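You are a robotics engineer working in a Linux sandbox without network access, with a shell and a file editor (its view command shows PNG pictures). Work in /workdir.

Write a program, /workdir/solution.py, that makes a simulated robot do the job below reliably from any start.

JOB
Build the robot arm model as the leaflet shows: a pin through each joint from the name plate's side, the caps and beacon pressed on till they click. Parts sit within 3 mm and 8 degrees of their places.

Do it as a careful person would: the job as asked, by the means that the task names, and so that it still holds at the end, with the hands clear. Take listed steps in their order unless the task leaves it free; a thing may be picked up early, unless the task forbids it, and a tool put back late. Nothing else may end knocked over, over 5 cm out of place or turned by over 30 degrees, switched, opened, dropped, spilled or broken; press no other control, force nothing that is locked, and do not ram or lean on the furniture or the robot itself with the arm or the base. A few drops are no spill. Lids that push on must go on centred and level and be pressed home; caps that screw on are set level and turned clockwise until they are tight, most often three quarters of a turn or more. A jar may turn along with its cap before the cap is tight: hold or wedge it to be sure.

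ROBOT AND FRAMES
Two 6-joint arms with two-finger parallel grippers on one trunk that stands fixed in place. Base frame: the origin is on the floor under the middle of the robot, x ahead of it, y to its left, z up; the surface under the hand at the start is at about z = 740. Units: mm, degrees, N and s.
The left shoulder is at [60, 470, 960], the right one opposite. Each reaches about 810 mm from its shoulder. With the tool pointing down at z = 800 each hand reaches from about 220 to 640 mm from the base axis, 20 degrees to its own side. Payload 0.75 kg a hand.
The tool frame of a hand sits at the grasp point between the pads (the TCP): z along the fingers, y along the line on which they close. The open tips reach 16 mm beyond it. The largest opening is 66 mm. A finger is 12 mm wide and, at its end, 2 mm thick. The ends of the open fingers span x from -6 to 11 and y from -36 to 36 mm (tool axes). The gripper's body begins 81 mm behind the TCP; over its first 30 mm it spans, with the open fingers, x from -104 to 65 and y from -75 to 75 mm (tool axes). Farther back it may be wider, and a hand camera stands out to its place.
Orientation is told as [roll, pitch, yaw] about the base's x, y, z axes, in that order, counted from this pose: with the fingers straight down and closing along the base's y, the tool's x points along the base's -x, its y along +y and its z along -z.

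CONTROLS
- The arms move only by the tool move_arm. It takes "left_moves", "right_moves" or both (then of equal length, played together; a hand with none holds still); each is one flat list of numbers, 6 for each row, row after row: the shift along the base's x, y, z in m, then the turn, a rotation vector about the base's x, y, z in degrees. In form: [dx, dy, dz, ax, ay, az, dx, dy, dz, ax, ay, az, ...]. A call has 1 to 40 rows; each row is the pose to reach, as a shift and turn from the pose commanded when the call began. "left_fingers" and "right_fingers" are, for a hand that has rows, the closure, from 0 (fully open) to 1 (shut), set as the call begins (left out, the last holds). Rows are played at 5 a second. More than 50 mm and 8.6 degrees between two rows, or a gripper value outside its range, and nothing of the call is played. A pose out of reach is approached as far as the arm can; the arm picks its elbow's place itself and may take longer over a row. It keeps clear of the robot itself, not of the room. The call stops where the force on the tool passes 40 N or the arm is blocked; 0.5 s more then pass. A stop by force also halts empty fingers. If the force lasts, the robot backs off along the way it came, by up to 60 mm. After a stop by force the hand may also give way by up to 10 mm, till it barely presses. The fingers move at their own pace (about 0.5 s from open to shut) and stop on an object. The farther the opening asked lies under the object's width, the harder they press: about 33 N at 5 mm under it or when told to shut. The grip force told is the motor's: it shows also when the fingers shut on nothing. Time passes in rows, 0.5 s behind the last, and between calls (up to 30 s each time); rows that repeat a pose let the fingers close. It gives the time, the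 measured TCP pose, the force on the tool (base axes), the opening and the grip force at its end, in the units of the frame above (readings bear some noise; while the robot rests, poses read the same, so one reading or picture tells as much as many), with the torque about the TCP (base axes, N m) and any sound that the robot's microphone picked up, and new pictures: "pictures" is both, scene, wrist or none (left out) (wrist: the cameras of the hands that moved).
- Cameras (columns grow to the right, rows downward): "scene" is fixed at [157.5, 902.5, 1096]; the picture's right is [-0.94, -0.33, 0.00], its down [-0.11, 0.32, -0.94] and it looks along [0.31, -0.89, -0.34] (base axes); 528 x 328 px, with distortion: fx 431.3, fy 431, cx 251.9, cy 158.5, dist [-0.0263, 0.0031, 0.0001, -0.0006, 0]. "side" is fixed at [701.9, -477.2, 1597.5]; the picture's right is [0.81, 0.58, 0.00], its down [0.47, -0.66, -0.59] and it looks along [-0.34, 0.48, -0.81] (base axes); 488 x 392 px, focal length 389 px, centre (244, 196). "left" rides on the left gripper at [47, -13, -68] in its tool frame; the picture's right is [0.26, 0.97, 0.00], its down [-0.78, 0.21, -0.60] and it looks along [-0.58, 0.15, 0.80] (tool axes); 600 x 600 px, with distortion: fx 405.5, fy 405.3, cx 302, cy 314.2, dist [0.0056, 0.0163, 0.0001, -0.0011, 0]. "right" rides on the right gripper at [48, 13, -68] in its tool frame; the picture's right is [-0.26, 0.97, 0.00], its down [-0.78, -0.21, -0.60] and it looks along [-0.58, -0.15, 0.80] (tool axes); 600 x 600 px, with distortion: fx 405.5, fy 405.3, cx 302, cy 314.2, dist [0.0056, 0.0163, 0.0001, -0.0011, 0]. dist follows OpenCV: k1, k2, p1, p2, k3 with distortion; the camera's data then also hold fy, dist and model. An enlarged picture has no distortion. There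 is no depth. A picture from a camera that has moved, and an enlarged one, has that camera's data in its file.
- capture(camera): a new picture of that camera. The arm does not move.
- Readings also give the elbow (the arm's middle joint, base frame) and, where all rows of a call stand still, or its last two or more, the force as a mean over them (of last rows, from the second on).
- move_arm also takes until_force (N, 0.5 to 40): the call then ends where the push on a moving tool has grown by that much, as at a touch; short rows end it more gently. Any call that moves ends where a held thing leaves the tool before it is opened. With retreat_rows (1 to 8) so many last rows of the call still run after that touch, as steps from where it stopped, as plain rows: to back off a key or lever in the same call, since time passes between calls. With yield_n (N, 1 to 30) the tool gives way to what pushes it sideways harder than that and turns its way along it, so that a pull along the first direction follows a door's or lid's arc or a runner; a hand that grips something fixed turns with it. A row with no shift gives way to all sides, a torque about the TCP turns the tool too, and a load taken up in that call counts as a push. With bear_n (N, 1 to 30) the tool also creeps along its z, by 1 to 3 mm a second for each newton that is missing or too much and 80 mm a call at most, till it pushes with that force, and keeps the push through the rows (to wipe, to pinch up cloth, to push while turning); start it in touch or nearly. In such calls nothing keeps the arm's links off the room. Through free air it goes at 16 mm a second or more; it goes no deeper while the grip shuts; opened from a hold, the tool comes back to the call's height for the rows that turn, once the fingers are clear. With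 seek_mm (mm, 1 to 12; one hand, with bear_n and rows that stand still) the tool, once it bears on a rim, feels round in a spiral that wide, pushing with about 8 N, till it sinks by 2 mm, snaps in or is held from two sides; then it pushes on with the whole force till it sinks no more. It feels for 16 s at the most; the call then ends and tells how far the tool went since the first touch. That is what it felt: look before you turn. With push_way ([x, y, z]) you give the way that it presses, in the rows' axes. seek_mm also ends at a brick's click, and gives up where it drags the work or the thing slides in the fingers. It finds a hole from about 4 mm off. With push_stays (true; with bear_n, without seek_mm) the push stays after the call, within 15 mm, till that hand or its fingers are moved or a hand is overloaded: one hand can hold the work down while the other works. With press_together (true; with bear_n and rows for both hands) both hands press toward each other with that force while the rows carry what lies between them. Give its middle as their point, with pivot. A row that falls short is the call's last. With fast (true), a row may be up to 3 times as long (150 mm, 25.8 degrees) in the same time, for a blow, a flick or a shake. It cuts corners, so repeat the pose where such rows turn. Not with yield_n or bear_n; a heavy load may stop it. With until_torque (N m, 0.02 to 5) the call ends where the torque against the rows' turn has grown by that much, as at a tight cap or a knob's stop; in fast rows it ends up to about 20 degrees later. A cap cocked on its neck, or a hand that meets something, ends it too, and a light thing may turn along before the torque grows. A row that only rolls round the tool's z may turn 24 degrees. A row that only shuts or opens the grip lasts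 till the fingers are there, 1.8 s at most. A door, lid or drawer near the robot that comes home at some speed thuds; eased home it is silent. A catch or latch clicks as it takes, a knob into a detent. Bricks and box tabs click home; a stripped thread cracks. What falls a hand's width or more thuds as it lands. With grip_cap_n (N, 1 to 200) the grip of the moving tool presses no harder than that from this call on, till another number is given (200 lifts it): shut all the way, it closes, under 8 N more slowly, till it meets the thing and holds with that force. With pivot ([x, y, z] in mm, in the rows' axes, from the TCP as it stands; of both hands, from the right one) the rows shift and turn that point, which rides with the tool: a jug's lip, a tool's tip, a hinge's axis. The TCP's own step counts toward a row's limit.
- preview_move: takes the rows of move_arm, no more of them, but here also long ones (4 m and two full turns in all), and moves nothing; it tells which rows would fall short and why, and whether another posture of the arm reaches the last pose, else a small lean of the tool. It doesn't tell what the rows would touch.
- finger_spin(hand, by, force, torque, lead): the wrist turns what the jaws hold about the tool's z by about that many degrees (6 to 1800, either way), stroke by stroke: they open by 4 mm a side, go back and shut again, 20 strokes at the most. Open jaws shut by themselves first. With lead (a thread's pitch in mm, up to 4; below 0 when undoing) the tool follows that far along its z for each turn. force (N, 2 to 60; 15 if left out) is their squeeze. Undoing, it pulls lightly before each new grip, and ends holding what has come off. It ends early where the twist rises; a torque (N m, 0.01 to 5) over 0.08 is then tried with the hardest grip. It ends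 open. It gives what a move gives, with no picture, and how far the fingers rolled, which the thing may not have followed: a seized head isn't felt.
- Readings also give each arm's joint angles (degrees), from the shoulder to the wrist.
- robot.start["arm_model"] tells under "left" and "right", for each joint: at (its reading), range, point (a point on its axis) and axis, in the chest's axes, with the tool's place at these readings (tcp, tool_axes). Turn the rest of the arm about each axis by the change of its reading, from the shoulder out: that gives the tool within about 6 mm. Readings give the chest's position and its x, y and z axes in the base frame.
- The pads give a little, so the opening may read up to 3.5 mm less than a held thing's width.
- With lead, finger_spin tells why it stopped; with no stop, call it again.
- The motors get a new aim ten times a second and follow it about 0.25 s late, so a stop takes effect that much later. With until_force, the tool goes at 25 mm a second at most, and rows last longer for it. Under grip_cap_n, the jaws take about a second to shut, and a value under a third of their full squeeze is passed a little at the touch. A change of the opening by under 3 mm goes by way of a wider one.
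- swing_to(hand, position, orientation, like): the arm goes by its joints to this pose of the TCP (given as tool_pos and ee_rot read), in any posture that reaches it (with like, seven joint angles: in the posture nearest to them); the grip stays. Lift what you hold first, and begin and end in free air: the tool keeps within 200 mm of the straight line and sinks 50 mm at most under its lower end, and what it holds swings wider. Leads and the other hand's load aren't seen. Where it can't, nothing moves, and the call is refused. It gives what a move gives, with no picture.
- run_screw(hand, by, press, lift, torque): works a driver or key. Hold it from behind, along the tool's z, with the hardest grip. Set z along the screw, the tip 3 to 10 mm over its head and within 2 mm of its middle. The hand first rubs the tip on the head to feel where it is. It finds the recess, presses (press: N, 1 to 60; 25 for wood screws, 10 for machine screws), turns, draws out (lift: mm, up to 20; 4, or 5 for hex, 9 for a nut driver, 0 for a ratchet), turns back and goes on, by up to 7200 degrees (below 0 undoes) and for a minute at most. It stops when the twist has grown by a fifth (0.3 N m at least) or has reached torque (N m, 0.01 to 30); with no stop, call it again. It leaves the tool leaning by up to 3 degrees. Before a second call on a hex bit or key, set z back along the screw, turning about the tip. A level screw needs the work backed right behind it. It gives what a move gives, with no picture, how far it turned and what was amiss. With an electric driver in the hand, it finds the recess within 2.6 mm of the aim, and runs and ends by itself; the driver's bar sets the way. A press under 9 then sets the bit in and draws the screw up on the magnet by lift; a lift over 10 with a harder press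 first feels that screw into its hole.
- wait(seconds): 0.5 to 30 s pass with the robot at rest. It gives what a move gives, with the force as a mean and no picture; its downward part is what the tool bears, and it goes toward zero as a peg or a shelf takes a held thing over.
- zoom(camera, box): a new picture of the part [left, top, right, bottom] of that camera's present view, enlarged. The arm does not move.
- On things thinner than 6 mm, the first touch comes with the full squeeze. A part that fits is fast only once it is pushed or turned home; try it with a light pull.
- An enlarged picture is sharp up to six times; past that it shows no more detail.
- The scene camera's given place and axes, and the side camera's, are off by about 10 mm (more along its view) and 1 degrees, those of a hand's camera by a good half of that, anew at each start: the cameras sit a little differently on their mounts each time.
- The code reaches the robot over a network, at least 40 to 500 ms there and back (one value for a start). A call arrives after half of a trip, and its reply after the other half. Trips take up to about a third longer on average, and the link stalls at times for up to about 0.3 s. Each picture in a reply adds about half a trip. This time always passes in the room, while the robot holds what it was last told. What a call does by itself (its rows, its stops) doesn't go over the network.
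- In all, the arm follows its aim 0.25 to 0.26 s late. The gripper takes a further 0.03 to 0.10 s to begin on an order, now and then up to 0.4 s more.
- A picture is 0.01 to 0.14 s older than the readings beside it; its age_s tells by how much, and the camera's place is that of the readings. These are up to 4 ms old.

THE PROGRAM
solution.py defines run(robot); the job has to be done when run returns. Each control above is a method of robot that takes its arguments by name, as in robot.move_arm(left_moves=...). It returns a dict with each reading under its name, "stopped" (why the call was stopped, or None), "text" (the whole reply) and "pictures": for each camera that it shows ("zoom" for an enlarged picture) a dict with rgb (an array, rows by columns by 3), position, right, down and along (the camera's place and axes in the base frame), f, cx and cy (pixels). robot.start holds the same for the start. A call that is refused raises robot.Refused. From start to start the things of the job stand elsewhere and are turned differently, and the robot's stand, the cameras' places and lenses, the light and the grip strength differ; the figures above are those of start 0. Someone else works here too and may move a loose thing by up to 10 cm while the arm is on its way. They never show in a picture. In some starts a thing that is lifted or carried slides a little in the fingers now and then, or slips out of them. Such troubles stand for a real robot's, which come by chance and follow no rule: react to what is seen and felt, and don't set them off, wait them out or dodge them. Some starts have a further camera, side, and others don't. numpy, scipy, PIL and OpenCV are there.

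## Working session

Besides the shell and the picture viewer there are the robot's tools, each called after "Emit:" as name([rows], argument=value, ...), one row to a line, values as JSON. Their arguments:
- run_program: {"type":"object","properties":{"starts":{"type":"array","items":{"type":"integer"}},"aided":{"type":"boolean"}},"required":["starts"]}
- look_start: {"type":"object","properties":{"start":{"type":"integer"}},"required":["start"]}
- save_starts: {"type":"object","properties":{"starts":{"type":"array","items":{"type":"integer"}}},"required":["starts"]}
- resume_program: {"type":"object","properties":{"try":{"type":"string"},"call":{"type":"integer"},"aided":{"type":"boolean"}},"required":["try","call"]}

Start 0 reads:
t: 0.0
left_tool_pos: [390.4, 148.3, 952.7]
left_ee_rot: [0.6, 0.6, -0.1]
left_contact_force: [0.2, -0.4, 0.2]
left_torque: [0.02, 0.03, 0.01]
left_width: 66.2
left_grip_force: 0.0
left_joint angles: [44.2, 22.7, 0.0, 79.1, 0.0, 79.1, 44.1]
left_elbow: [182.8, 353.8, 1215.2]
right_tool_pos: [312.3, -166.5, 1064.9]
right_ee_rot: [-0.5, 0.5, 0.0]
right_contact_force: [-0.3, 0.0, 0.3]
right_torque: [-0.03, 0.04, 0.02]
right_width: 66.1
right_grip_force: 0.0
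right_joint angles: [50.2, 7.3, 0.0, 79.9, 0.1, 93.5, 50.2]
right_elbow: [120.3, -390.4, 1251.3]
chest position: [0.0, -0.1, 960.1]
chest axes: [[1.0, -0.0002, 0.0], [0.0002, 1.0, 0.0], [0.0, 0.0, 1.0]]
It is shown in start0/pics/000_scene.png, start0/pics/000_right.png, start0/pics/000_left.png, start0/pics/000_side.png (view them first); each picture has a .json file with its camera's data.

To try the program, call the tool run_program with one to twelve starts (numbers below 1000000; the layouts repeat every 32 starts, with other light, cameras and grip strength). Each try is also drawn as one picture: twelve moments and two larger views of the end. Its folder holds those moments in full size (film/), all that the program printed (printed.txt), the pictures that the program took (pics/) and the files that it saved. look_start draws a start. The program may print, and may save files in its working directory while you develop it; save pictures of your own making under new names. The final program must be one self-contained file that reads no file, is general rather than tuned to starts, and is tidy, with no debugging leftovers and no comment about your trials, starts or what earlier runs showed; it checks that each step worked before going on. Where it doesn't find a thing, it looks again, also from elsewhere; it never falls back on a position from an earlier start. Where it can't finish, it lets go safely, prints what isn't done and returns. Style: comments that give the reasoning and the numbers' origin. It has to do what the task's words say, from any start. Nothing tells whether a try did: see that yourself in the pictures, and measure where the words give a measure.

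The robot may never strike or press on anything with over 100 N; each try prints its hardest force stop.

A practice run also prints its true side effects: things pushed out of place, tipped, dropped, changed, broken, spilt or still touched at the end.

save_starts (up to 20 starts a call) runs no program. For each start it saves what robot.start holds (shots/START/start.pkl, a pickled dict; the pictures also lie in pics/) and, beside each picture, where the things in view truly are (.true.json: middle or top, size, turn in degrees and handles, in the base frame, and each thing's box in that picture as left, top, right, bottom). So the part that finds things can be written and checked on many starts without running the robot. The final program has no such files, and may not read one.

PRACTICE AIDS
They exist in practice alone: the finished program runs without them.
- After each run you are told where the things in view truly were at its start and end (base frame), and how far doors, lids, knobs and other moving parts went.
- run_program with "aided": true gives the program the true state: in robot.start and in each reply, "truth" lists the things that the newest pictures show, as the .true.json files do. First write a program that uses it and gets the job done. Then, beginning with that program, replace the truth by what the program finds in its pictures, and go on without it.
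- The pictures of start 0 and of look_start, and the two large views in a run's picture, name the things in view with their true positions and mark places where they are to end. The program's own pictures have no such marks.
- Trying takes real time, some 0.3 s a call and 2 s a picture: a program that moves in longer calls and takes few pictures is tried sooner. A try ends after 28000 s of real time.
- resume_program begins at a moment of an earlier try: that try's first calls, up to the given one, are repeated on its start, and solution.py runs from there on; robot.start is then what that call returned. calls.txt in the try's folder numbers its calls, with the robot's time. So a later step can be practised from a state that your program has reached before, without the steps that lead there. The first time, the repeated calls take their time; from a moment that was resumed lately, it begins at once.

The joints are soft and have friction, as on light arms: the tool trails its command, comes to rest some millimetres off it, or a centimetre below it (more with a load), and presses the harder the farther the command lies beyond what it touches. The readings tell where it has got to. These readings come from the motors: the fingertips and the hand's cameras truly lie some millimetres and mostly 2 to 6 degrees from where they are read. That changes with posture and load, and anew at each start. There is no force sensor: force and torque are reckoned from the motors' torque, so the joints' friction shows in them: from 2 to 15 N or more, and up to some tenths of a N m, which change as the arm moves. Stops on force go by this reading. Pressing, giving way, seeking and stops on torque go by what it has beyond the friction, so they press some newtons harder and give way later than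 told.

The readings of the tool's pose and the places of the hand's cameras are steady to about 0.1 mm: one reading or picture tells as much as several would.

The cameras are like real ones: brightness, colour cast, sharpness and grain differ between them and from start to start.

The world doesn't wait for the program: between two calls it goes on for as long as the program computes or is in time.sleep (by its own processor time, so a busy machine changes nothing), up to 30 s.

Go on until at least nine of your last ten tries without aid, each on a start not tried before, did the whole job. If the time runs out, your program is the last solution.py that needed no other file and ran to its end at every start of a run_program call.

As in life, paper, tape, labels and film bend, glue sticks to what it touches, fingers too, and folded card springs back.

```bash
cd /workdir; ls -laR . | head -50; for f in start0/pics/*.json; do echo $f; cat $f; echo; done; nproc; free -g; python3 -V
```

```text
.:
total 16
drwxr-xr-x  4 agent agent 4096 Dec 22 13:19 .
drwxr-xr-x 22 root  root  4096 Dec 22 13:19 ..
drwxr-xr-x  2 agent agent 4096 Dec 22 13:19 pics
drwxr-xr-x  3 agent agent 4096 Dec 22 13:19 start0

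./pics:
total 8
drwxr-xr-x 2 agent agent 4096 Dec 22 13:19 .
drwxr-xr-x 4 agent agent 4096 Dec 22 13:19 ..

./start0:
total 12
drwxr-xr-x 3 agent agent 4096 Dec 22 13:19 .
drwxr-xr-x 4 agent agent 4096 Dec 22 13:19 ..
drwxr-xr-x 2 agent agent 4096 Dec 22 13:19 pics

./start0/pics:
total 1412
drwxr-xr-x 2 agent agent   4096 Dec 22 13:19 .
drwxr-xr-x 3 agent agent   4096 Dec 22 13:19 ..
-rw-r--r-- 1 agent agent    274 Jan  1  1970 000_left.json
-rw-r--r-- 1 agent agent 431360 Jan  1  1970 000_left.png
-rw-r--r-- 1 agent agent    274 Jan  1  1970 000_right.json
-rw-r--r-- 1 agent agent 433376 Jan  1  1970 000_right.png
-rw-r--r-- 1 agent agent    276 Jan  1  1970 000_scene.json
-rw-r--r-- 1 agent agent 247403 Jan  1  1970 000_scene.png
-rw-r--r-- 1 agent agent    194 Jan  1  1970 000_side.json
-rw-r--r-- 1 agent agent 299943 Jan  1  1970 000_side.png
start0/pics/000_left.json
{"position": [343.9, 134.9, 1020.8], "right": [-0.2536, 0.9672, 0.0128], "down": [0.7827, 0.1975, 0.5903], "along": [0.5684, 0.1597, -0.8071], "f": 405.5, "cx": 302.0, "cy": 314.2, "fy": 405.3, "dist": [0.0056, 0.0163, 0.0001, -0.0011, 0], "model": "radial", "age_s": 0.037}
start0/pics/000_right.json
{"position": [266.1, -153.8, 1133.3], "right": [0.2557, 0.9667, -0.011], "down": [0.7806, -0.1998, 0.5922], "along": [0.5703, -0.16, -0.8058], "f": 405.5, "cx": 302.0, "cy": 314.2, "fy": 405.3, "dist": [0.0056, 0.0163, 0.0001, -0.0011, 0], "model": "radial", "age_s": 0.042}
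start0/pics/000_scene.json
{"position": [157.5, 902.5, 1096.0], "right": [-0.9427, -0.3338, 0.0], "down": [-0.1122, 0.3169, -0.9418], "along": [0.3143, -0.8878, -0.3362], "f": 431.3, "cx": 251.9, "cy": 158.5, "fy": 431.0, "dist": [-0.0263, 0.0031, 0.0001, -0.0006, 0], "model": "radial", "age_s": 0.076}
start0/pics/000_side.json
{"position": [701.9, -477.2, 1597.5], "right": [0.8132, 0.5819, 0.0], "down": [0.4687, -0.655, -0.5926], "along": [-0.3449, 0.482, -0.8055], "f": 389.4, "cx": 244.0, "cy": 196.0, "age_s": 0.096}
2
               total        used        free      shared  buff/cache   available
Mem:               3           0           3           0           0           3
Swap:              0           0           0
Python 3.13.15
```

View /workdir/start0/pics/000_scene.png

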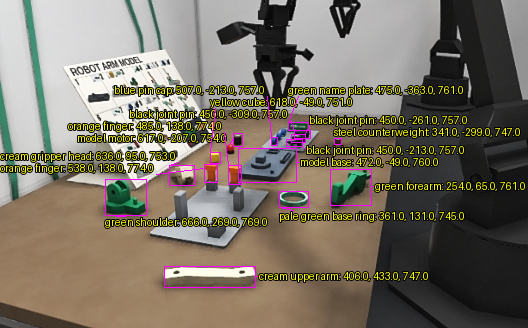

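View /workdir/start0/pics/000_right.png

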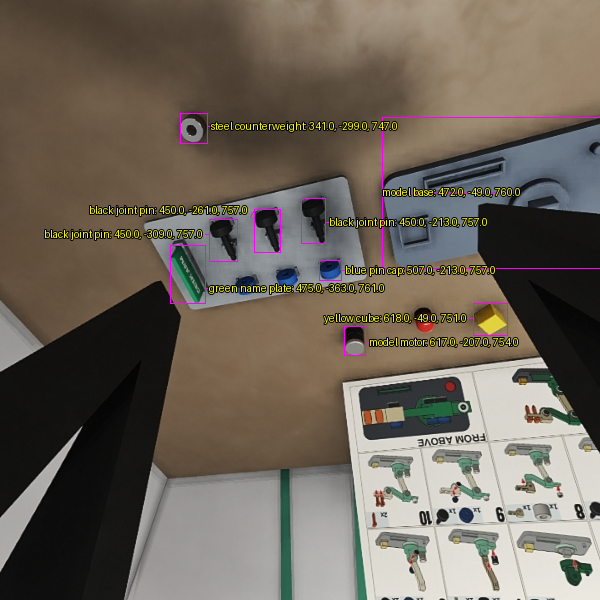

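View /workdir/start0/pics/000_left.png

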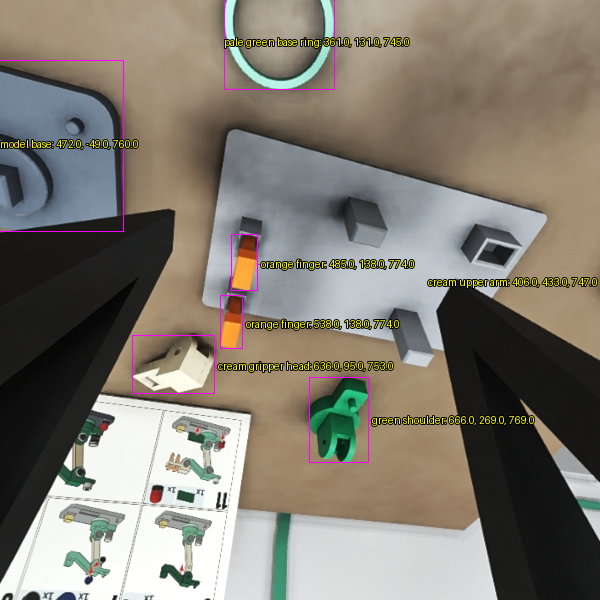

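View /workdir/start0/pics/000_side.png

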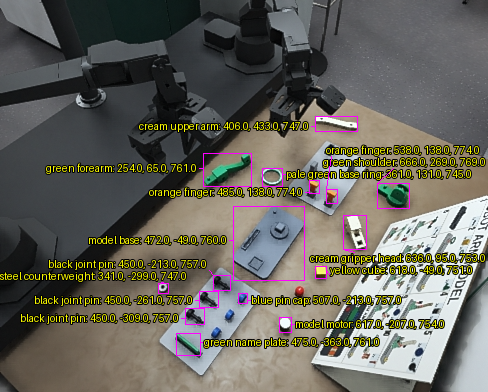

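Emit:
save_starts(starts=[0,1,2,3,4,5,6,7,8,9,10,11,12,13,14,15,16,17,18,19])

```text
shots/0: start.pkl, pics/000_scene.true.json, pics/000_right.true.json, pics/000_left.true.json, pics/000_side.true.json
shots/1: start.pkl, pics/000_scene.true.json, pics/000_right.true.json, pics/000_left.true.json, pics/000_side.true.json
shots/2: start.pkl, pics/000_scene.true.json, pics/000_right.true.json, pics/000_left.true.json, pics/000_side.true.json
shots/3: start.pkl, pics/000_scene.true.json, pics/000_right.true.json, pics/000_left.true.json, pics/000_side.true.json
shots/4: start.pkl, pics/000_scene.true.json, pics/000_right.true.json, pics/000_left.true.json, pics/000_side.true.json
shots/5: start.pkl, pics/000_scene.true.json, pics/000_right.true.json, pics/000_left.true.json, pics/000_side.true.json
shots/6: start.pkl, pics/000_scene.true.json, pics/000_right.true.json, pics/000_left.true.json, pics/000_side.true.json
shots/7: start.pkl, pics/000_scene.true.json, pics/000_right.true.json, pics/000_left.true.json, pics/000_side.true.json
shots/8: start.pkl, pics/000_scene.true.json, pics/000_right.true.json, pics/000_left.true.json, pics/000_side.true.json
shots/9: start.pkl, pics/000_scene.true.json, pics/000_right.true.json, pics/000_left.true.json, pics/000_side.true.json
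shots/10: start.pkl, pics/000_scene.true.json, pics/000_right.true.json, pics/000_left.true.json, pics/000_side.true.json
shots/11: start.pkl, pics/000_scene.true.json, pics/000_right.true.json, pics/000_left.true.json, pics/000_side.true.json
shots/12: start.pkl, pics/000_scene.true.json, pics/000_right.true.json, pics/000_left.true.json, pics/000_side.true.json
shots/13: start.pkl, pics/000_scene.true.json, pics/000_right.true.json, pics/000_left.true.json, pics/000_side.true.json
shots/14: start.pkl, pics/000_scene.true.json, pics/000_right.true.json, pics/000_left.true.json, pics/000_side.true.json
shots/15: start.pkl, pics/000_scene.true.json, pics/000_right.true.json, pics/000_left.true.json, pics/000_side.true.json
shots/16: start.pkl, pics/000_scene.true.json, pics/000_right.true.json, pics/000_left.true.json, pics/000_side.true.json
shots/17: start.pkl, pics/000_scene.true.json, pics/000_right.true.json, pics/000_left.true.json, pics/000_side.true.json
shots/18: start.pkl, pics/000_scene.true.json, pics/000_right.true.json, pics/000_left.true.json, pics/000_side.true.json
shots/19: start.pkl, pics/000_scene.true.json, pics/000_right.true.json, pics/000_left.true.json, pics/000_side.true.json
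```

```bash
cd /workdir; ls -R shots | head -40; cat shots/0/pics/*side*.true.json; python3 -c "
import pickle
d=pickle.load(open('shots/0/start.pkl','rb'))
for k,v in d.items():
    if k!='pictures': print(k,':',v)
for k,v in d['pictures'].items(): print(k,{a:(b if a!='rgb' else b.shape) for a,b in v.items()})
"; pip list 2>/dev/null
```

```text
shots:
0
1
10
11
12
13
14
15
16
17
18
19
2
3
4
5
6
7
8
9

shots/0:
pics
start.pkl

shots/0/pics:
000_left.json
000_left.png
000_left.true.json
000_right.json
000_right.png
000_right.true.json
000_scene.json
000_scene.png
000_scene.true.json
000_side.json
000_side.png
000_side.true.json

{"time_s": 0.0, "things": [{"name": "model base", "centre": [472.0, -49.0, 760.0], "size": [194.0, 100.0, 40.0], "yaw": -89.0, "tilt": 0, "foot_top_z": [740.0, 780.0], "box": [233, 206, 304, 280]}, {"name": "pale green base ring", "centre": [361.0, 131.0, 745.0], "size": [58.0, 58.0, 10.0], "yaw": -95.0, "tilt": 0, "foot_top_z": [740.0, 750.0], "box": [262, 168, 282, 186]}, {"name": "green shoulder", "centre": [666.0, 269.0, 769.0], "size": [82.0, 54.0, 57.0], "yaw": -6.0, "tilt": 0, "foot_top_z": [740.0, 797.0], "box": [377, 183, 409, 208]}, {"name": "model motor", "centre": [617.0, -207.0, 754.0], "size": [24.0, 24.0, 29.0], "yaw": 30.0, "tilt": 0, "foot_top_z": [740.0, 769.0], "box": [279, 317, 291, 332]}, {"name": "cream upper arm", "centre": [406.0, 433.0, 747.0], "size": [42.0, 14.0, 128.0], "yaw": 121.0, "tilt": 90, "foot_top_z": [740.0, 754.0], "box": [315, 116, 357, 131]}, {"name": "green forearm", "centre": [254.0, 65.0, 761.0], "size": [149.0, 27.0, 55.0], "yaw": 72.0, "tilt": 10, "foot_top_z": [721.0, 800.0], "box": [203, 153, 251, 186]}, {"name": "steel counterweight", "centre": [341.0, -299.0, 747.0], "size": [20.0, 20.0, 14.0], "yaw":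 76.0, "tilt": 0, "foot_top_z": [740.0, 754.0], "box": [158, 283, 168, 293]}, {"name": "cream gripper head", "centre": [636.0, 95.0, 753.0], "size": [80.0, 27.0, 40.0], "yaw": -38.0, "tilt": 18, "foot_top_z": [721.0, 784.0], "box": [343, 215, 366, 249]}, {"name": "orange finger", "centre": [485.0, 138.0, 774.0], "size": [12.0, 24.0, 57.0], "yaw": -90.0, "tilt": 0, "foot_top_z": [746.0, 803.0], "box": [309, 180, 319, 193]}, {"name": "orange finger", "centre": [538.0, 138.0, 774.0], "size": [12.0, 24.0, 57.0], "yaw": -90.0, "tilt": 0, "foot_top_z": [746.0, 803.0], "box": [326, 189, 337, 203]}, {"name": "black joint pin", "centre": [450.0, -213.0, 757.0], "size": [22.0, 22.0, 43.0], "yaw": -90.0, "tilt": 90, "foot_top_z": [746.0, 768.0], "box": [213, 275, 230, 290]}, {"name": "black joint pin", "centre": [450.0, -261.0, 757.0], "size": [22.0, 22.0, 43.0], "yaw": -90.0, "tilt": 90, "foot_top_z": [746.0, 768.0], "box": [199, 291, 218, 307]}, {"name": "black joint pin", "centre": [450.0, -309.0, 757.0], "size": [22.0, 22.0, 43.0], "yaw": -90.0, "tilt": 90, "foot_top_z": [746.0, 768.0], "box": [185, 308, 204, 324]}, {"name": "yellow cube", "centre": [618.0, -49.0, 751.0], "size": [22.0, 22.0, 22.0], "yaw": 34.0, "tilt": 0, "foot_top_z": [740.0, 762.0], "box": [315, 266, 326, 278]}, {"name": "green name plate", "centre": [475.0, -363.0, 761.0], "size": [60.0, 5.0, 30.0], "yaw": 0.0, "tilt": 0, "foot_top_z": [746.0, 776.0], "box": [176, 333, 200, 355]}, {"name": "blue pin cap", "centre": [507.0, -213.0, 757.0], "size": [22.0, 22.0, 11.0], "yaw": -90.0, "tilt": 90, "foot_top_z": [746.0, 768.0], "box": [238, 293, 247, 303]}]}stopped : None
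text : t: 0.0
left_tool_pos: [390.4, 148.3, 952.7]
left_ee_rot: [0.6, 0.6, -0.1]
left_contact_force: [0.2, -0.4, 0.2]
left_torque: [0.02, 0.03, 0.01]
left_width: 66.2
left_grip_force: 0.0
left_joint angles: [44.2, 22.7, 0.0, 79.1, 0.0, 79.1, 44.1]
left_elbow: [182.8, 353.8, 1215.2]
right_tool_pos: [312.3, -166.5, 1064.9]
right_ee_rot: [-0.5, 0.5, 0.0]
right_contact_force: [-0.3, 0.0, 0.3]
right_torque: [-0.03, 0.04, 0.02]
right_width: 66.1
right_grip_force: 0.0
right_joint angles: [50.2, 7.3, 0.0, 79.9, 0.1, 93.5, 50.2]
right_elbow: [120.3, -390.4, 1251.3]
chest position: [0.0, -0.1, 960.1]
chest axes: [[1.0, -0.0002, 0.0], [0.0002, 1.0, 0.0], [0.0, 0.0, 1.0]]
t : 0.0
left_tool_pos : [390.4, 148.3, 952.7]
left_ee_rot : [0.6, 0.6, -0.1]
left_contact_force : [0.2, -0.4, 0.2]
left_torque : [0.02, 0.03, 0.01]
left_width : 66.2
left_grip_force : 0.0
left_joint angles : [44.2, 22.7, 0.0, 79.1, 0.0, 79.1, 44.1]
left_elbow : [182.8, 353.8, 1215.2]
right_tool_pos : [312.3, -166.5, 1064.9]
right_ee_rot : [-0.5, 0.5, 0.0]
right_contact_force : [-0.3, 0.0, 0.3]
right_torque : [-0.03, 0.04, 0.02]
right_width : 66.1
right_grip_force : 0.0
right_joint angles : [50.2, 7.3, 0.0, 79.9, 0.1, 93.5, 50.2]
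right_elbow : [120.3, -390.4, 1251.3]
chest position : [0.0, -0.1, 960.1]
chest axes : [[1.0, -0.0002, 0.0], [0.0002, 1.0, 0.0], [0.0, 0.0, 1.0]]
arm_model : {'left': {'at': [44.24, 22.68, 0.0, 79.11, 0.01, 79.12, 44.11], 'range': [[-175.0, 175.0], [-104.0, 70.0], [0.0, 0.0], [2.0, 178.0], [-175.0, 175.0], [-105.0, 126.0], [-175.0, 175.0]], 'point': [[60.0, 470.0, -48.0], [60.0, 470.0, 0.0], [60.0, 470.0, 0.0], [182.2, 351.0, 253.8], [322.5, 214.4, 212.9], [392.6, 146.1, 192.5], [391.4, 147.2, 87.8]], 'axis': [[0.0, 0.0, -1.0], [0.6977, 0.7164, 0.0], [0.0, 0.0, 0.0], [0.6977, 0.7164, 0.0], [-0.7013, 0.683, 0.2044], [0.6977, 0.7164, -0.0002], [0.0116, -0.0111, 0.9999]], 'slides': [False, False, False, False, False, False, False], 'tcp': [390.4, 148.3, -7.2], 'tool_axes': [[-0.9999, 0.0014, 0.0108], [0.0015, 0.9999, 0.0111], [-0.0108, 0.0111, -0.9999]]}, 'right': {'at': [50.24, 7.33, 0.0, 79.9, 0.09, 93.46, 50.16], 'range': [[-175.0, 175.0], [-104.0, 70.0], [0.0, 0.0], [2.0, 178.0], [-175.0, 175.0], [-105.0, 126.0], [-175.0, 175.0]], 'point': [[60.0, -470.0, -48.1], [60.0, -470.0, 0.0], [60.0, -470.0, 0.0], [122.2, -395.2, 290.0], [250.0, -241.6, 299.6], [313.9, -164.8, 304.5], [313.0, -165.7, 199.7]], 'axis': [[0.0, 0.0, 1.0], [-0.7688, 0.6395, 0.0], [0.0, 0.0, 0.0], [-0.7688, 0.6395, 0.0], [0.6388, 0.7679, 0.0484], [-0.7688, 0.6395, 0.0015], [-0.0088, -0.0082, -0.9999]], 'slides': [False, False, False, False, False, False, False], 'tcp': [312.2, -166.5, 104.8], 'tool_axes': [[-1.0, -0.0007, 0.008], [-0.0008, 1.0, -0.0082], [-0.008, -0.0082, -0.9999]]}}
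scene {'position': array([ 157.5,  902.5, 1096. ]), 'right': array([-0.9427, -0.3338,  0.    ]), 'down': array([-0.1122,  0.3169, -0.9418]), 'along': array([ 0.3143, -0.8878, -0.3362]), 'f': 431.3, 'cx': 251.9, 'cy': 158.5, 'fy': 431.0, 'dist': array([-0.0263,  0.0031,  0.0001, -0.0006,  0.    ]), 'model': 'radial', 'age_s': 0.076, 'rgb': (328, 528, 3)}
right {'position': array([ 266.1, -153.8, 1133.3]), 'right': array([ 0.2557,  0.9667, -0.011 ]), 'down': array([ 0.7806, -0.1998,  0.5922]), 'along': array([ 0.5703, -0.16  , -0.8058]), 'f': 405.5, 'cx': 302.0, 'cy': 314.2, 'fy': 405.3, 'dist': array([ 0.0056,  0.0163,  0.0001, -0.0011,  0.    ]), 'model': 'radial', 'age_s': 0.042, 'rgb': (600, 600, 3)}
left {'position': array([ 343.9,  134.9, 1020.8]), 'right': array([-0.2536,  0.9672,  0.0128]), 'down': array([0.7827, 0.1975, 0.5903]), 'along': array([ 0.5684,  0.1597, -0.8071]), 'f': 405.5, 'cx': 302.0, 'cy': 314.2, 'fy': 405.3, 'dist': array([ 0.0056,  0.0163,  0.0001, -0.0011,  0.    ]), 'model': 'radial', 'age_s': 0.037, 'rgb': (600, 600, 3)}
side {'position': array([ 701.9, -477.2, 1597.5]), 'right': array([0.8132, 0.5819, 0.    ]), 'down': array([ 0.4687, -0.655 , -0.5926]), 'along': array([-0.3449,  0.482 , -0.8055]), 'f': 389.4, 'cx': 244.0, 'cy': 196.0, 'age_s': 0.096, 'rgb': (392, 488, 3)}
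```

```bash
cd /workdir; python3 -c "
import numpy, scipy, cv2, PIL; print(numpy.__version__, scipy.__version__, cv2.__version__, PIL.__version__)
import importlib
for m in ['matplotlib','numba','torch','sklearn','skimage','mujoco','trimesh']:
    try: importlib.import_module(m); print(m,'ok')
    except Exception as e: print(m,'no')
"; which gcc g++ cc clang
python3 - <<'E'
import json,glob
for s in range(0,6):
    seen={}
    for f in sorted(glob.glob(f'shots/{s}/pics/*.true.json')):
        for t in json.load(open(f))['things']:
            seen[(t['name'],tuple(t['centre']))]=t
    print('start',s)
    for k in sorted(seen):
        t=dict(seen[k]); t.pop('box'); print('  ',*t.values())
E
python3 - <<'E'
from PIL import Image
W=Image.new('RGB',(488*4,392*3))
for s in range(12):
    W.paste(Image.open(f'/workdir/shots/{s}/pics/000_side.png'),(488*(s%4),392*(s//4)))
W.save('/workdir/pics/sides.png')
E
```

```text
2.3.5 1.16.1 4.12.0 12.3.0
matplotlib no
numba no
torch no
sklearn no
skimage no
mujoco ok
trimesh no
start 0
   black joint pin [450.0, -309.0, 757.0] [22.0, 22.0, 43.0] -90.0 90 [746.0, 768.0]
   black joint pin [450.0, -261.0, 757.0] [22.0, 22.0, 43.0] -90.0 90 [746.0, 768.0]
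   black joint pin [450.0, -213.0, 757.0] [22.0, 22.0, 43.0] -90.0 90 [746.0, 768.0]
   blue pin cap [507.0, -213.0, 757.0] [22.0, 22.0, 11.0] -90.0 90 [746.0, 768.0]
   cream gripper head [636.0, 95.0, 753.0] [80.0, 27.0, 40.0] -38.0 18 [721.0, 784.0]
   cream upper arm [406.0, 433.0, 747.0] [42.0, 14.0, 128.0] 121.0 90 [740.0, 754.0]
   green forearm [254.0, 65.0, 761.0] [149.0, 27.0, 55.0] 72.0 10 [721.0, 800.0]
   green name plate [475.0, -363.0, 761.0] [60.0, 5.0, 30.0] 0.0 0 [746.0, 776.0]
   green shoulder [666.0, 269.0, 769.0] [82.0, 54.0, 57.0] -6.0 0 [740.0, 797.0]
   model base [472.0, -49.0, 760.0] [194.0, 100.0, 40.0] -89.0 0 [740.0, 780.0]
   model motor [617.0, -207.0, 754.0] [24.0, 24.0, 29.0] 30.0 0 [740.0, 769.0]
   orange finger [485.0, 138.0, 774.0] [12.0, 24.0, 57.0] -90.0 0 [746.0, 803.0]
   orange finger [538.0, 138.0, 774.0] [12.0, 24.0, 57.0] -90.0 0 [746.0, 803.0]
   pale green base ring [361.0, 131.0, 745.0] [58.0, 58.0, 10.0] -95.0 0 [740.0, 750.0]
   steel counterweight [341.0, -299.0, 747.0] [20.0, 20.0, 14.0] 76.0 0 [740.0, 754.0]
   yellow cube [618.0, -49.0, 751.0] [22.0, 22.0, 22.0] 34.0 0 [740.0, 762.0]
start 1which: no gcc in (/usr/local/sbin:/usr/local/bin:/usr/sbin:/usr/bin:/sbin:/bin)
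which: no g++ in (/usr/local/sbin:/usr/local/bin:/usr/sbin:/usr/bin:/sbin:/bin)
which: no cc in (/usr/local/sbin:/usr/local/bin:/usr/sbin:/usr/bin:/sbin:/bin)
which: no clang in (/usr/local/sbin:/usr/local/bin:/usr/sbin:/usr/bin:/sbin:/bin)
Traceback (most recent call last):
  File "<stdin>", line 9, in <module>
KeyError: 'box'
```

View /workdir/pics/sides.png

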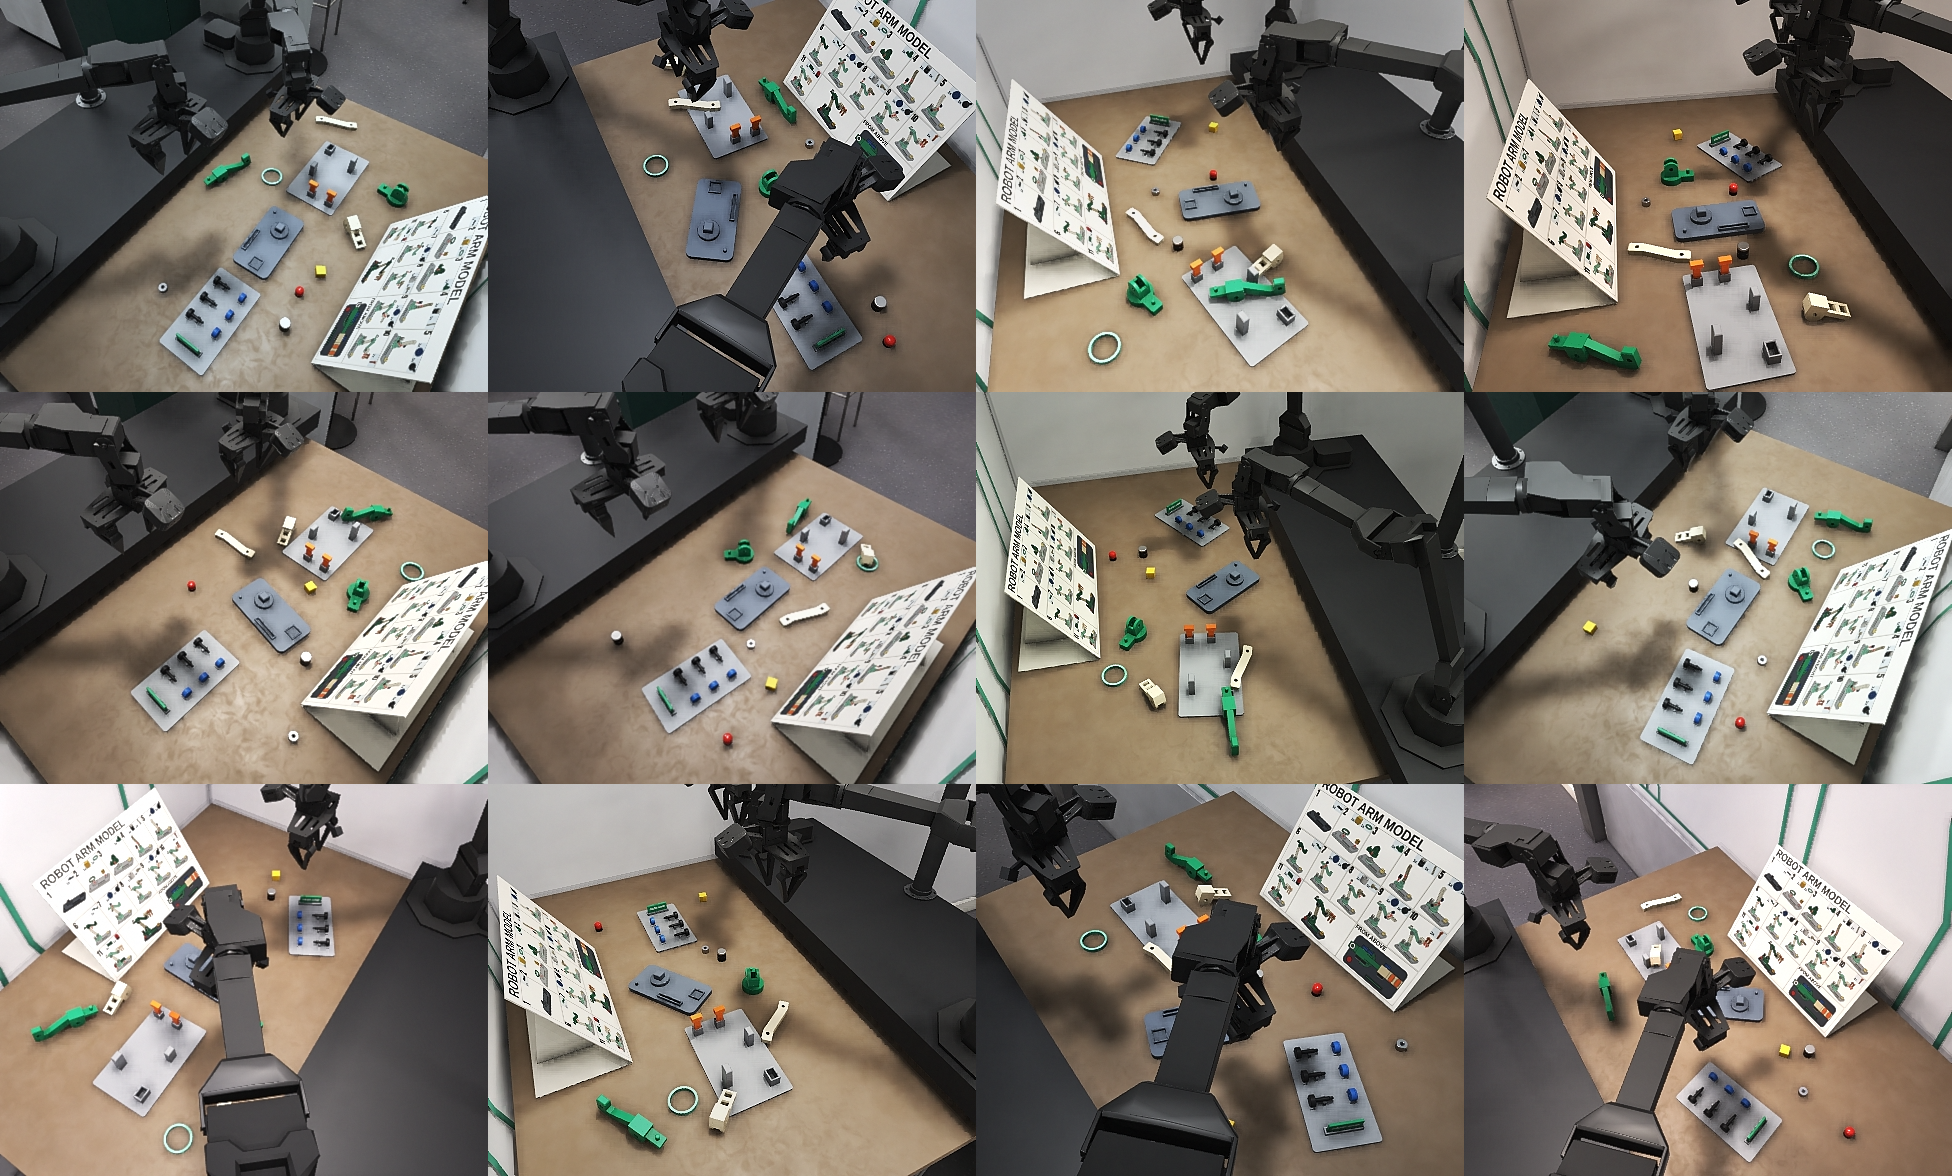

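Emit:
save_starts(starts=[20,21,22,23,24,25,26,27,28,29,30,31])

```text
shots/20: start.pkl, pics/000_scene.true.json, pics/000_right.true.json, pics/000_left.true.json, pics/000_side.true.json
shots/21: start.pkl, pics/000_scene.true.json, pics/000_right.true.json, pics/000_left.true.json, pics/000_side.true.json
shots/22: start.pkl, pics/000_scene.true.json, pics/000_right.true.json, pics/000_left.true.json, pics/000_side.true.json
shots/23: start.pkl, pics/000_scene.true.json, pics/000_right.true.json, pics/000_left.true.json, pics/000_side.true.json
shots/24: start.pkl, pics/000_scene.true.json, pics/000_right.true.json, pics/000_left.true.json, pics/000_side.true.json
shots/25: start.pkl, pics/000_scene.true.json, pics/000_right.true.json, pics/000_left.true.json, pics/000_side.true.json
shots/26: start.pkl, pics/000_scene.true.json, pics/000_right.true.json, pics/000_left.true.json, pics/000_side.true.json
shots/27: start.pkl, pics/000_scene.true.json, pics/000_right.true.json, pics/000_left.true.json, pics/000_side.true.json
shots/28: start.pkl, pics/000_scene.true.json, pics/000_right.true.json, pics/000_left.true.json, pics/000_side.true.json
shots/29: start.pkl, pics/000_scene.true.json, pics/000_right.true.json, pics/000_left.true.json, pics/000_side.true.json
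shots/30: start.pkl, pics/000_scene.true.json, pics/000_right.true.json, pics/000_left.true.json, pics/000_side.true.json
shots/31: start.pkl, pics/000_scene.true.json, pics/000_right.true.json, pics/000_left.true.json, pics/000_side.true.json
```

```bash
cd /workdir; python3 - <<'E'
import json,glob,collections
allp=collections.defaultdict(list)
keys=set()
for s in range(0,32):
    seen={}
    for f in sorted(glob.glob(f'shots/{s}/pics/*.true.json')):
        J=json.load(open(f)); keys|=set(J)
        for t in J['things']:
            keys|=set(t)
            seen[(t['name'],tuple(t.get('centre',[])))]=t
    for k in sorted(seen):
        t=dict(seen[k]); t.pop('box',0); allp[t['name']].append((s,t))
print(keys)
for n,l in allp.items():
    print(n,len(l),set(tuple(t.get('size',[])) for s,t in l))
for n in ['model base','green shoulder','cream upper arm','green forearm','cream gripper head']:
    print(n)
    print('; '.join(f"{s}:{[int(v) for v in t['centre']]} y{t['yaw']:.0f} t{t['tilt']}" for s,t in allp[n]))
E
ls shots/*/pics/000_side.png | wc -l
```

```text
{'foot_top_z', 'yaw', 'time_s', 'size', 'things', 'centre', 'tilt', 'box', 'name'}
black joint pin 96 {(22.0, 22.0, 43.0)}
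blue pin cap 32 {(22.0, 22.0, 11.0)}
cream gripper head 32 {(80.0, 27.0, 40.0)}
cream upper arm 32 {(42.0, 14.0, 128.0)}
green forearm 32 {(149.0, 27.0, 55.0)}
green name plate 32 {(60.0, 5.0, 30.0)}
green shoulder 32 {(82.0, 54.0, 57.0)}
model base 32 {(194.0, 100.0, 40.0)}
model motor 32 {(24.0, 24.0, 29.0)}
orange finger 64 {(12.0, 24.0, 57.0)}
pale green base ring 32 {(58.0, 58.0, 10.0)}
steel counterweight 32 {(20.0, 20.0, 14.0)}
yellow cube 32 {(22.0, 22.0, 22.0)}
model base
0:[472, -49, 760] y-89 t0; 1:[331, -27, 760] y57 t0; 2:[408, -3, 760] y-5 t0; 3:[483, -8, 760] y-179 t0; 4:[520, -59, 760] y-11 t0; 5:[473, -26, 760] y-93 t0; 6:[373, -72, 760] y30 t0; 7:[505, -45, 760] y-92 t0; 8:[521, -8, 760] y177 t0; 9:[550, -22, 760] y126 t0; 10:[419, -38, 760] y158 t0; 11:[564, -16, 760] y141 t0; 12:[492, -112, 760] y-144 t0; 13:[422, -54, 760] y163 t0; 14:[477, -50, 760] y-76 t0; 15:[391, -22, 760] y126 t0; 16:[491, -31, 760] y-77 t0; 17:[579, -10, 760] y-142 t0; 18:[500, -30, 760] y-87 t0; 19:[435, -41, 760] y-6 t0; 20:[346, -78, 760] y175 t0; 21:[409, 9, 760] y13 t0; 22:[443, -66, 760] y-174 t0; 23:[359, -51, 760] y-40 t0; 24:[571, -5, 760] y-151 t0; 25:[412, -75, 760] y9 t0; 26:[571, -119, 760] y-32 t0; 27:[495, -6, 760] y-163 t0; 28:[501, -109, 760] y-85 t0; 29:[482, -8, 760] y-88 t0; 30:[502, -48, 760] y-87 t0; 31:[442, 20, 760] y172 t0
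green shoulder
0:[666, 269, 769] y-6 t0; 1:[493, -9, 769] y179 t0; 2:[635, 218, 769] y-60 t0; 3:[550, -187, 769] y-3 t0; 4:[649, 122, 769] y108 t0; 5:[351, 57, 769] y46 t0; 6:[632, 50, 769] y-131 t0; 7:[641, 101, 769] y139 t0; 8:[324, 81, 769] y90 t0; 9:[353, 42, 769] y70 t0; 10:[655, 96, 769] y78 t0; 11:[615, 187, 769] y-88 t0; 12:[357, 180, 769] y-51 t0; 13:[588, 155, 769] y-108 t0; 14:[608, 2, 769] y-1 t0; 15:[725, 321, 769] y-162 t0; 16:[627, 102, 769] y69 t0; 17:[385, -84, 769] y-113 t0; 18:[625, 172, 769] y7 t0; 19:[595, -189, 769] y91 t0; 20:[630, 108, 769] y-119 t0; 21:[620, -2, 769] y22 t0; 22:[624, -9, 769] y37 t0; 23:[632, 130, 769] y176 t0; 24:[617, 205, 769] y-82 t0; 25:[632, 352, 769] y-90 t0; 26:[667, 88, 769] y95 t0; 27:[756, 291, 769] y90 t0; 28:[553, 109, 769] y-86 t0; 29:[664, 204, 769] y100 t0; 30:[617, 66, 769] y179 t0; 31:[655, -16, 769] y-53 t0
cream upper arm
0:[406, 433, 747] y121 t90; 1:[421, 286, 753] y-109 t90; 2:[603, 26, 747] y-145 t90; 3:[617, 70, 747] y-101 t90; 4:[306, 45, 747] y-78 t90; 5:[604, 21, 747] y164 t90; 6:[393, 203, 753] y161 t88; 7:[496, 108, 751] y-104 t88; 8:[282, 226, 747] y-172 t90; 9:[368, 185, 750] y141 t88; 10:[457, 127, 753] y20 t90; 11:[606, 413, 747] y90 t90; 12:[327, 51, 747] y-86 t90; 13:[377, 329, 753] y104 t90; 14:[724, 348, 747] y78 t90; 15:[302, 338, 747] y-135 t90; 16:[379, 399, 747] y91 t90; 17:[310, 264, 747] y52 t90; 18:[487, 324, 753] y-2 t90; 19:[651, 303, 747] y-47 t90; 20:[637, 228, 747] y172 t90; 21:[637, 103, 747] y158 t90; 22:[443, 423, 747] y82 t90; 23:[566, 411, 747] y-56 t90; 24:[481, 309, 753] y143 t90; 25:[532, 392, 747] y-41 t90; 26:[359, 191, 747] y84 t90; 27:[290, 263, 747] y23 t90; 28:[299, 101, 752] y-100 t95; 29:[513, 263, 753] y60 t90; 30:[375, 198, 753] y99 t90; 31:[613, 377, 751] y179 t93
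green forearm
0:[254, 65, 761] y72 t10; 1:[614, 206, 761] y-86 t10; 2:[436, 274, 767] y167 t10; 3:[739, 285, 761] y156 t10; 4:[518, 373, 763] y-127 t15; 5:[382, 292, 761] y-77 t10; 6:[452, 340, 765] y84 t3; 7:[652, 339, 761] y15 t10; 8:[704, 288, 761] y63 t10; 9:[728, 289, 761] y-56 t10; 10:[666, 355, 761] y99 t10; 11:[306, 170, 761] y-106 t10; 12:[428, 292, 753] y87 t90; 13:[464, 384, 763] y-99 t15; 14:[395, 243, 764] y159 t5; 15:[635, 86, 753] y69 t90; 16:[562, 303, 765] y123 t19; 17:[647, 244, 756] y45 t91; 18:[702, 366, 761] y12 t10; 19:[401, 363, 761] y4 t10; 20:[382, 209, 763] y9 t15; 21:[295, 250, 761] y81 t10; 22:[297, 189, 755] y-138 t88; 23:[379, 288, 765] y-158 t3; 24:[382, 34, 761] y-111 t10; 25:[583, -71, 761] y74 t10; 26:[373, -54, 761] y-149 t10; 27:[536, 207, 764] y16 t5; 28:[405, 320, 761] y-174 t10; 29:[294, 61, 761] y123 t10; 30:[709, 325, 761] y6 t10; 31:[298, 201, 761] y-16 t10
cream gripper head
0:[636, 95, 753] y-38 t18; 1:[426, 438, 753] y127 t18; 2:[374, 218, 755] y22 t13; 3:[342, 266, 753] y172 t18; 4:[389, 169, 753] y-70 t18; 5:[613, 296, 753] y121 t18; 6:[606, 230, 753] y-68 t18; 7:[327, 85, 753] y-150 t18; 8:[649, 172, 753] y94 t18; 9:[565, 336, 755] y-133 t13; 10:[656, 235, 753] y-16 t18; 11:[483, 221, 759] y61 t18; 12:[665, 241, 753] y-51 t18; 13:[626, 357, 753] y96 t18; 14:[643, 184, 753] y95 t18; 15:[372, 330, 764] y21 t9; 16:[647, -43, 756] y-106 t18; 17:[479, 222, 759] y-109 t18; 18:[377, 66, 753] y70 t18; 19:[711, 167, 753] y22 t18; 20:[372, 77, 753] y-89 t18; 21:[634, 208, 753] y10 t18; 22:[620, 160, 753] y-53 t18; 23:[366, 168, 753] y-180 t18; 24:[539, 390, 756] y104 t24; 25:[596, 104, 753] y-127 t18; 26:[535, 209, 759] y26 t18; 27:[544, 383, 760] y-141 t180; 28:[716, 220, 753] y87 t90; 29:[579, -2, 753] y-131 t18; 30:[531, 159, 755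] y-135 t13; 31:[712, 153, 753] y-78 t18
32
```

```bash
cd /workdir; mkdir -p dev; cat > dev/basic.py <<'E'
import numpy as np, math, pickle, json, time
from scipy.spatial.transform import Rotation as Rot
R0 = np.diag([-1., 1., -1.])
def rpy2R(rpy): return Rot.from_euler('xyz', rpy, degrees=True).as_matrix() @ R0
def R2rpy(R): return Rot.from_matrix(R @ R0.T).as_euler('xyz', degrees=True)
class Bot:
    def __init__(s, robot):
        s.r = robot; s.last = robot.start
        s.cmd = {h: s.pose(h) for h in ('left', 'right')}
    def pose(s, h):
        return np.array(s.last[h + '_tool_pos'], float), rpy2R(s.last[h + '_ee_rot'])
    def go(s, h, p=None, R=None, step=45., fingers=None, hold=0, **kw):
        p0, Ra = s.cmd[h]
        p = p0 if p is None else np.array(p, float); R = Ra if R is None else R
        rv = Rot.from_matrix(R @ Ra.T).as_rotvec(degrees=True)
        n = max(1, int(np.ceil(max(np.linalg.norm(p - p0) / step, np.linalg.norm(rv) / 8.))))
        rows = [np.r_[(p - p0) / 1000 * (i + 1) / n, rv * (i + 1) / n] for i in range(n)]
        rows += [rows[-1]] * hold
        a = {h + '_moves': [float(v) for r in rows for v in r]}
        if fingers is not None: a[h + '_fingers'] = fingers
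        s.last = s.r.move_arm(**a, **kw)
        s.cmd[h] = (p, R)
        return s.last
E
cat dev/basic.py > solution.py; cat >> solution.py <<'E'
def run(robot):
    import os, sys
    print(os.getcwd(), os.cpu_count(), sys.version)
    b = Bot(robot)
    print(robot.start.get('truth'))
    r = b.go('right', [520, -60, 1000], rpy2R([0, -25, 8]), pictures='wrist')
    print(r['text']); print([k for k in r])
    print(r.get('truth'))
    for box in ([150,150,450,450],):
        z = robot.zoom(camera='right', box=box)
        print(z['text']); print({k: (v if k != 'rgb' else v.shape) for k, v in z['pictures']['zoom'].items()})
E
```

```text
(no output)
```

Emit:
run_program(starts=[0], aided=true)

```text
start 0: the program ran to its end; ended at 2 s after 2 calls; force stops 0; side effects: none; picture: runs/003_start0/film.png
truly, at the start (base frame, mm): model base middle [472.0, -49.0, 760.0], turned -89.0 degrees; pale green base ring middle [361.0, 131.0, 745.0], turned -95.0 degrees; green shoulder middle [666.0, 269.0, 769.0], turned -6.0 degrees; model motor middle [617.0, -207.0, 754.0], turned 30.0 degrees; cream upper arm middle [406.0, 433.0, 747.0], turned 121.0 degrees; green forearm middle [254.0, 65.0, 761.0], turned 72.0 degrees; steel counterweight middle [341.0, -299.0, 747.0], turned 76.0 degrees; cream gripper head middle [636.0, 95.0, 753.0], turned -38.0 degrees; orange finger middle [485.0, 138.0, 774.0], turned -90.0 degrees; orange finger middle [538.0, 138.0, 774.0], turned -90.0 degrees; black joint pin middle [450.0, -213.0, 757.0], turned -90.0 degrees; black joint pin middle [450.0, -261.0, 757.0], turned -90.0 degrees; black joint pin middle [450.0, -309.0, 757.0], turned -90.0 degrees; yellow cube middle [618.0, -49.0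, 751.0], turned 34.0 degrees; green name plate middle [475.0, -363.0, 761.0], turned 0.0 degrees; blue pin cap middle [507.0, -213.0, 757.0], turned -90.0 degrees
truly, at the end (base frame, mm): model base middle [472.0, -49.0, 760.0], turned -89.0 degrees; pale green base ring middle [361.0, 131.0, 745.0], turned -95.0 degrees; green shoulder middle [666.0, 269.0, 769.0], turned -6.0 degrees; model motor middle [617.0, -207.0, 754.0], turned 30.0 degrees; cream upper arm middle [406.0, 433.0, 747.0], turned 121.0 degrees; green forearm middle [254.0, 65.0, 761.0], turned 72.0 degrees; steel counterweight middle [341.0, -299.0, 747.0], turned 76.0 degrees; cream gripper head middle [636.0, 95.0, 753.0], turned -38.0 degrees; orange finger middle [485.0, 138.0, 774.0], turned -90.0 degrees; orange finger middle [538.0, 138.0, 774.0], turned -90.0 degrees; black joint pin middle [450.0, -213.0, 757.0], turned -90.0 degrees; black joint pin middle [450.0, -261.0, 757.0], turned -90.0 degrees; black joint pin middle [450.0, -309.0, 757.0], turned -90.0 degrees; yellow cube middle [618.0, -49.0, 751.0], turned 34.0 degrees; green name plate middle [475.0, -363.0, 761.0], turned 0.0 degrees; blue pin cap middle [507.0, -213.0, 757.0], turned -90.0 degrees
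top_z': [740.0, 780.0]}, {'name': 'pale green base ring', 'centre': [361.0, 131.0, 745.0], 'size': [58.0, 58.0, 10.0], 'yaw': -95.0, 'tilt': 0, 'foot_top_z': [740.0, 750.0]}, {'name': 'green shoulder', 'centre': [666.0, 269.0, 769.0], 'size': [82.0, 54.0, 57.0], 'yaw': -6.0, 'tilt': 0, 'foot_top_z': [740.0, 797.0]}, {'name': 'model motor', 'centre': [617.0, -207.0, 754.0], 'size': [24.0, 24.0, 29.0], 'yaw': 30.0, 'tilt': 0, 'foot_top_z': [740.0, 769.0]}, {'name': 'cream upper arm', 'centre': [406.0, 433.0, 747.0], 'size': [42.0, 14.0, 128.0], 'yaw': 121.0, 'tilt': 90, 'foot_top_z': [740.0, 754.0]}, {'name': 'green forearm', 'centre': [254.0, 65.0, 761.0], 'size': [149.0, 27.0, 55.0], 'yaw': 72.0, 'tilt': 10, 'foot_top_z': [721.0, 800.0]}, {'name': 'steel counterweight', 'centre': [341.0, -299.0, 747.0], 'size': [20.0, 20.0, 14.0], 'yaw': 76.0, 'tilt': 0, 'foot_top_z': [740.0, 754.0]}, {'name': 'cream gripper head', 'centre': [636.0, 95.0, 753.0], 'size': [80.0, 27.0, 40.0], 'yaw': -38.0, 'tilt': 18, 'foot_top_z': [721.0, 784.0]}, {'name': 'orange finger', 'centre': [485.0, 138.0, 774.0], 'size': [12.0, 24.0, 57.0], 'yaw': -90.0, 'tilt': 0, 'foot_top_z': [746.0, 803.0]}, {'name': 'orange finger', 'centre': [538.0, 138.0, 774.0], 'size': [12.0, 24.0, 57.0], 'yaw': -90.0, 'tilt': 0, 'foot_top_z': [746.0, 803.0]}, {'name': 'black joint pin', 'centre': [450.0, -213.0, 757.0], 'size': [22.0, 22.0, 43.0], 'yaw': -90.0, 'tilt': 90, 'foot_top_z': [746.0, 768.0]}, {'name': 'black joint pin', 'centre': [450.0, -261.0, 757.0], 'size': [22.0, 22.0, 43.0], 'yaw': -90.0, 'tilt': 90, 'foot_top_z': [746.0, 768.0]}, {'name': 'black joint pin', 'centre': [450.0, -309.0, 757.0], 'size': [22.0, 22.0, 43.0], 'yaw': -90.0, 'tilt': 90, 'foot_top_z': [746.0, 768.0]}, {'name': 'yellow cube', 'centre':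 [618.0, -49.0, 751.0], 'size': [22.0, 22.0, 22.0], 'yaw': 34.0, 'tilt': 0, 'foot_top_z': [740.0, 762.0]}, {'name': 'green name plate', 'centre': [475.0, -363.0, 761.0], 'size': [60.0, 5.0, 30.0], 'yaw': 0.0, 'tilt': 0, 'foot_top_z': [746.0, 776.0]}, {'name': 'blue pin cap', 'centre': [507.0, -213.0, 757.0], 'size': [22.0, 22.0, 11.0], 'yaw': -90.0, 'tilt': 90, 'foot_top_z': [746.0, 768.0]}]
2.00 times; it has an f, cx and cy of its own
{'position': array([ 444.8,  -61.5, 1040.3]), 'right': array([0.0911, 0.9899, 0.1084]), 'down': array([ 0.4826, -0.139 ,  0.8647]), 'along': array([ 0.8711, -0.0264, -0.4904]), 'f': 811.4, 'cx': 303.6, 'cy': 328.2, 'age_s': 0.022, 'rgb': (600, 600, 3)}
```

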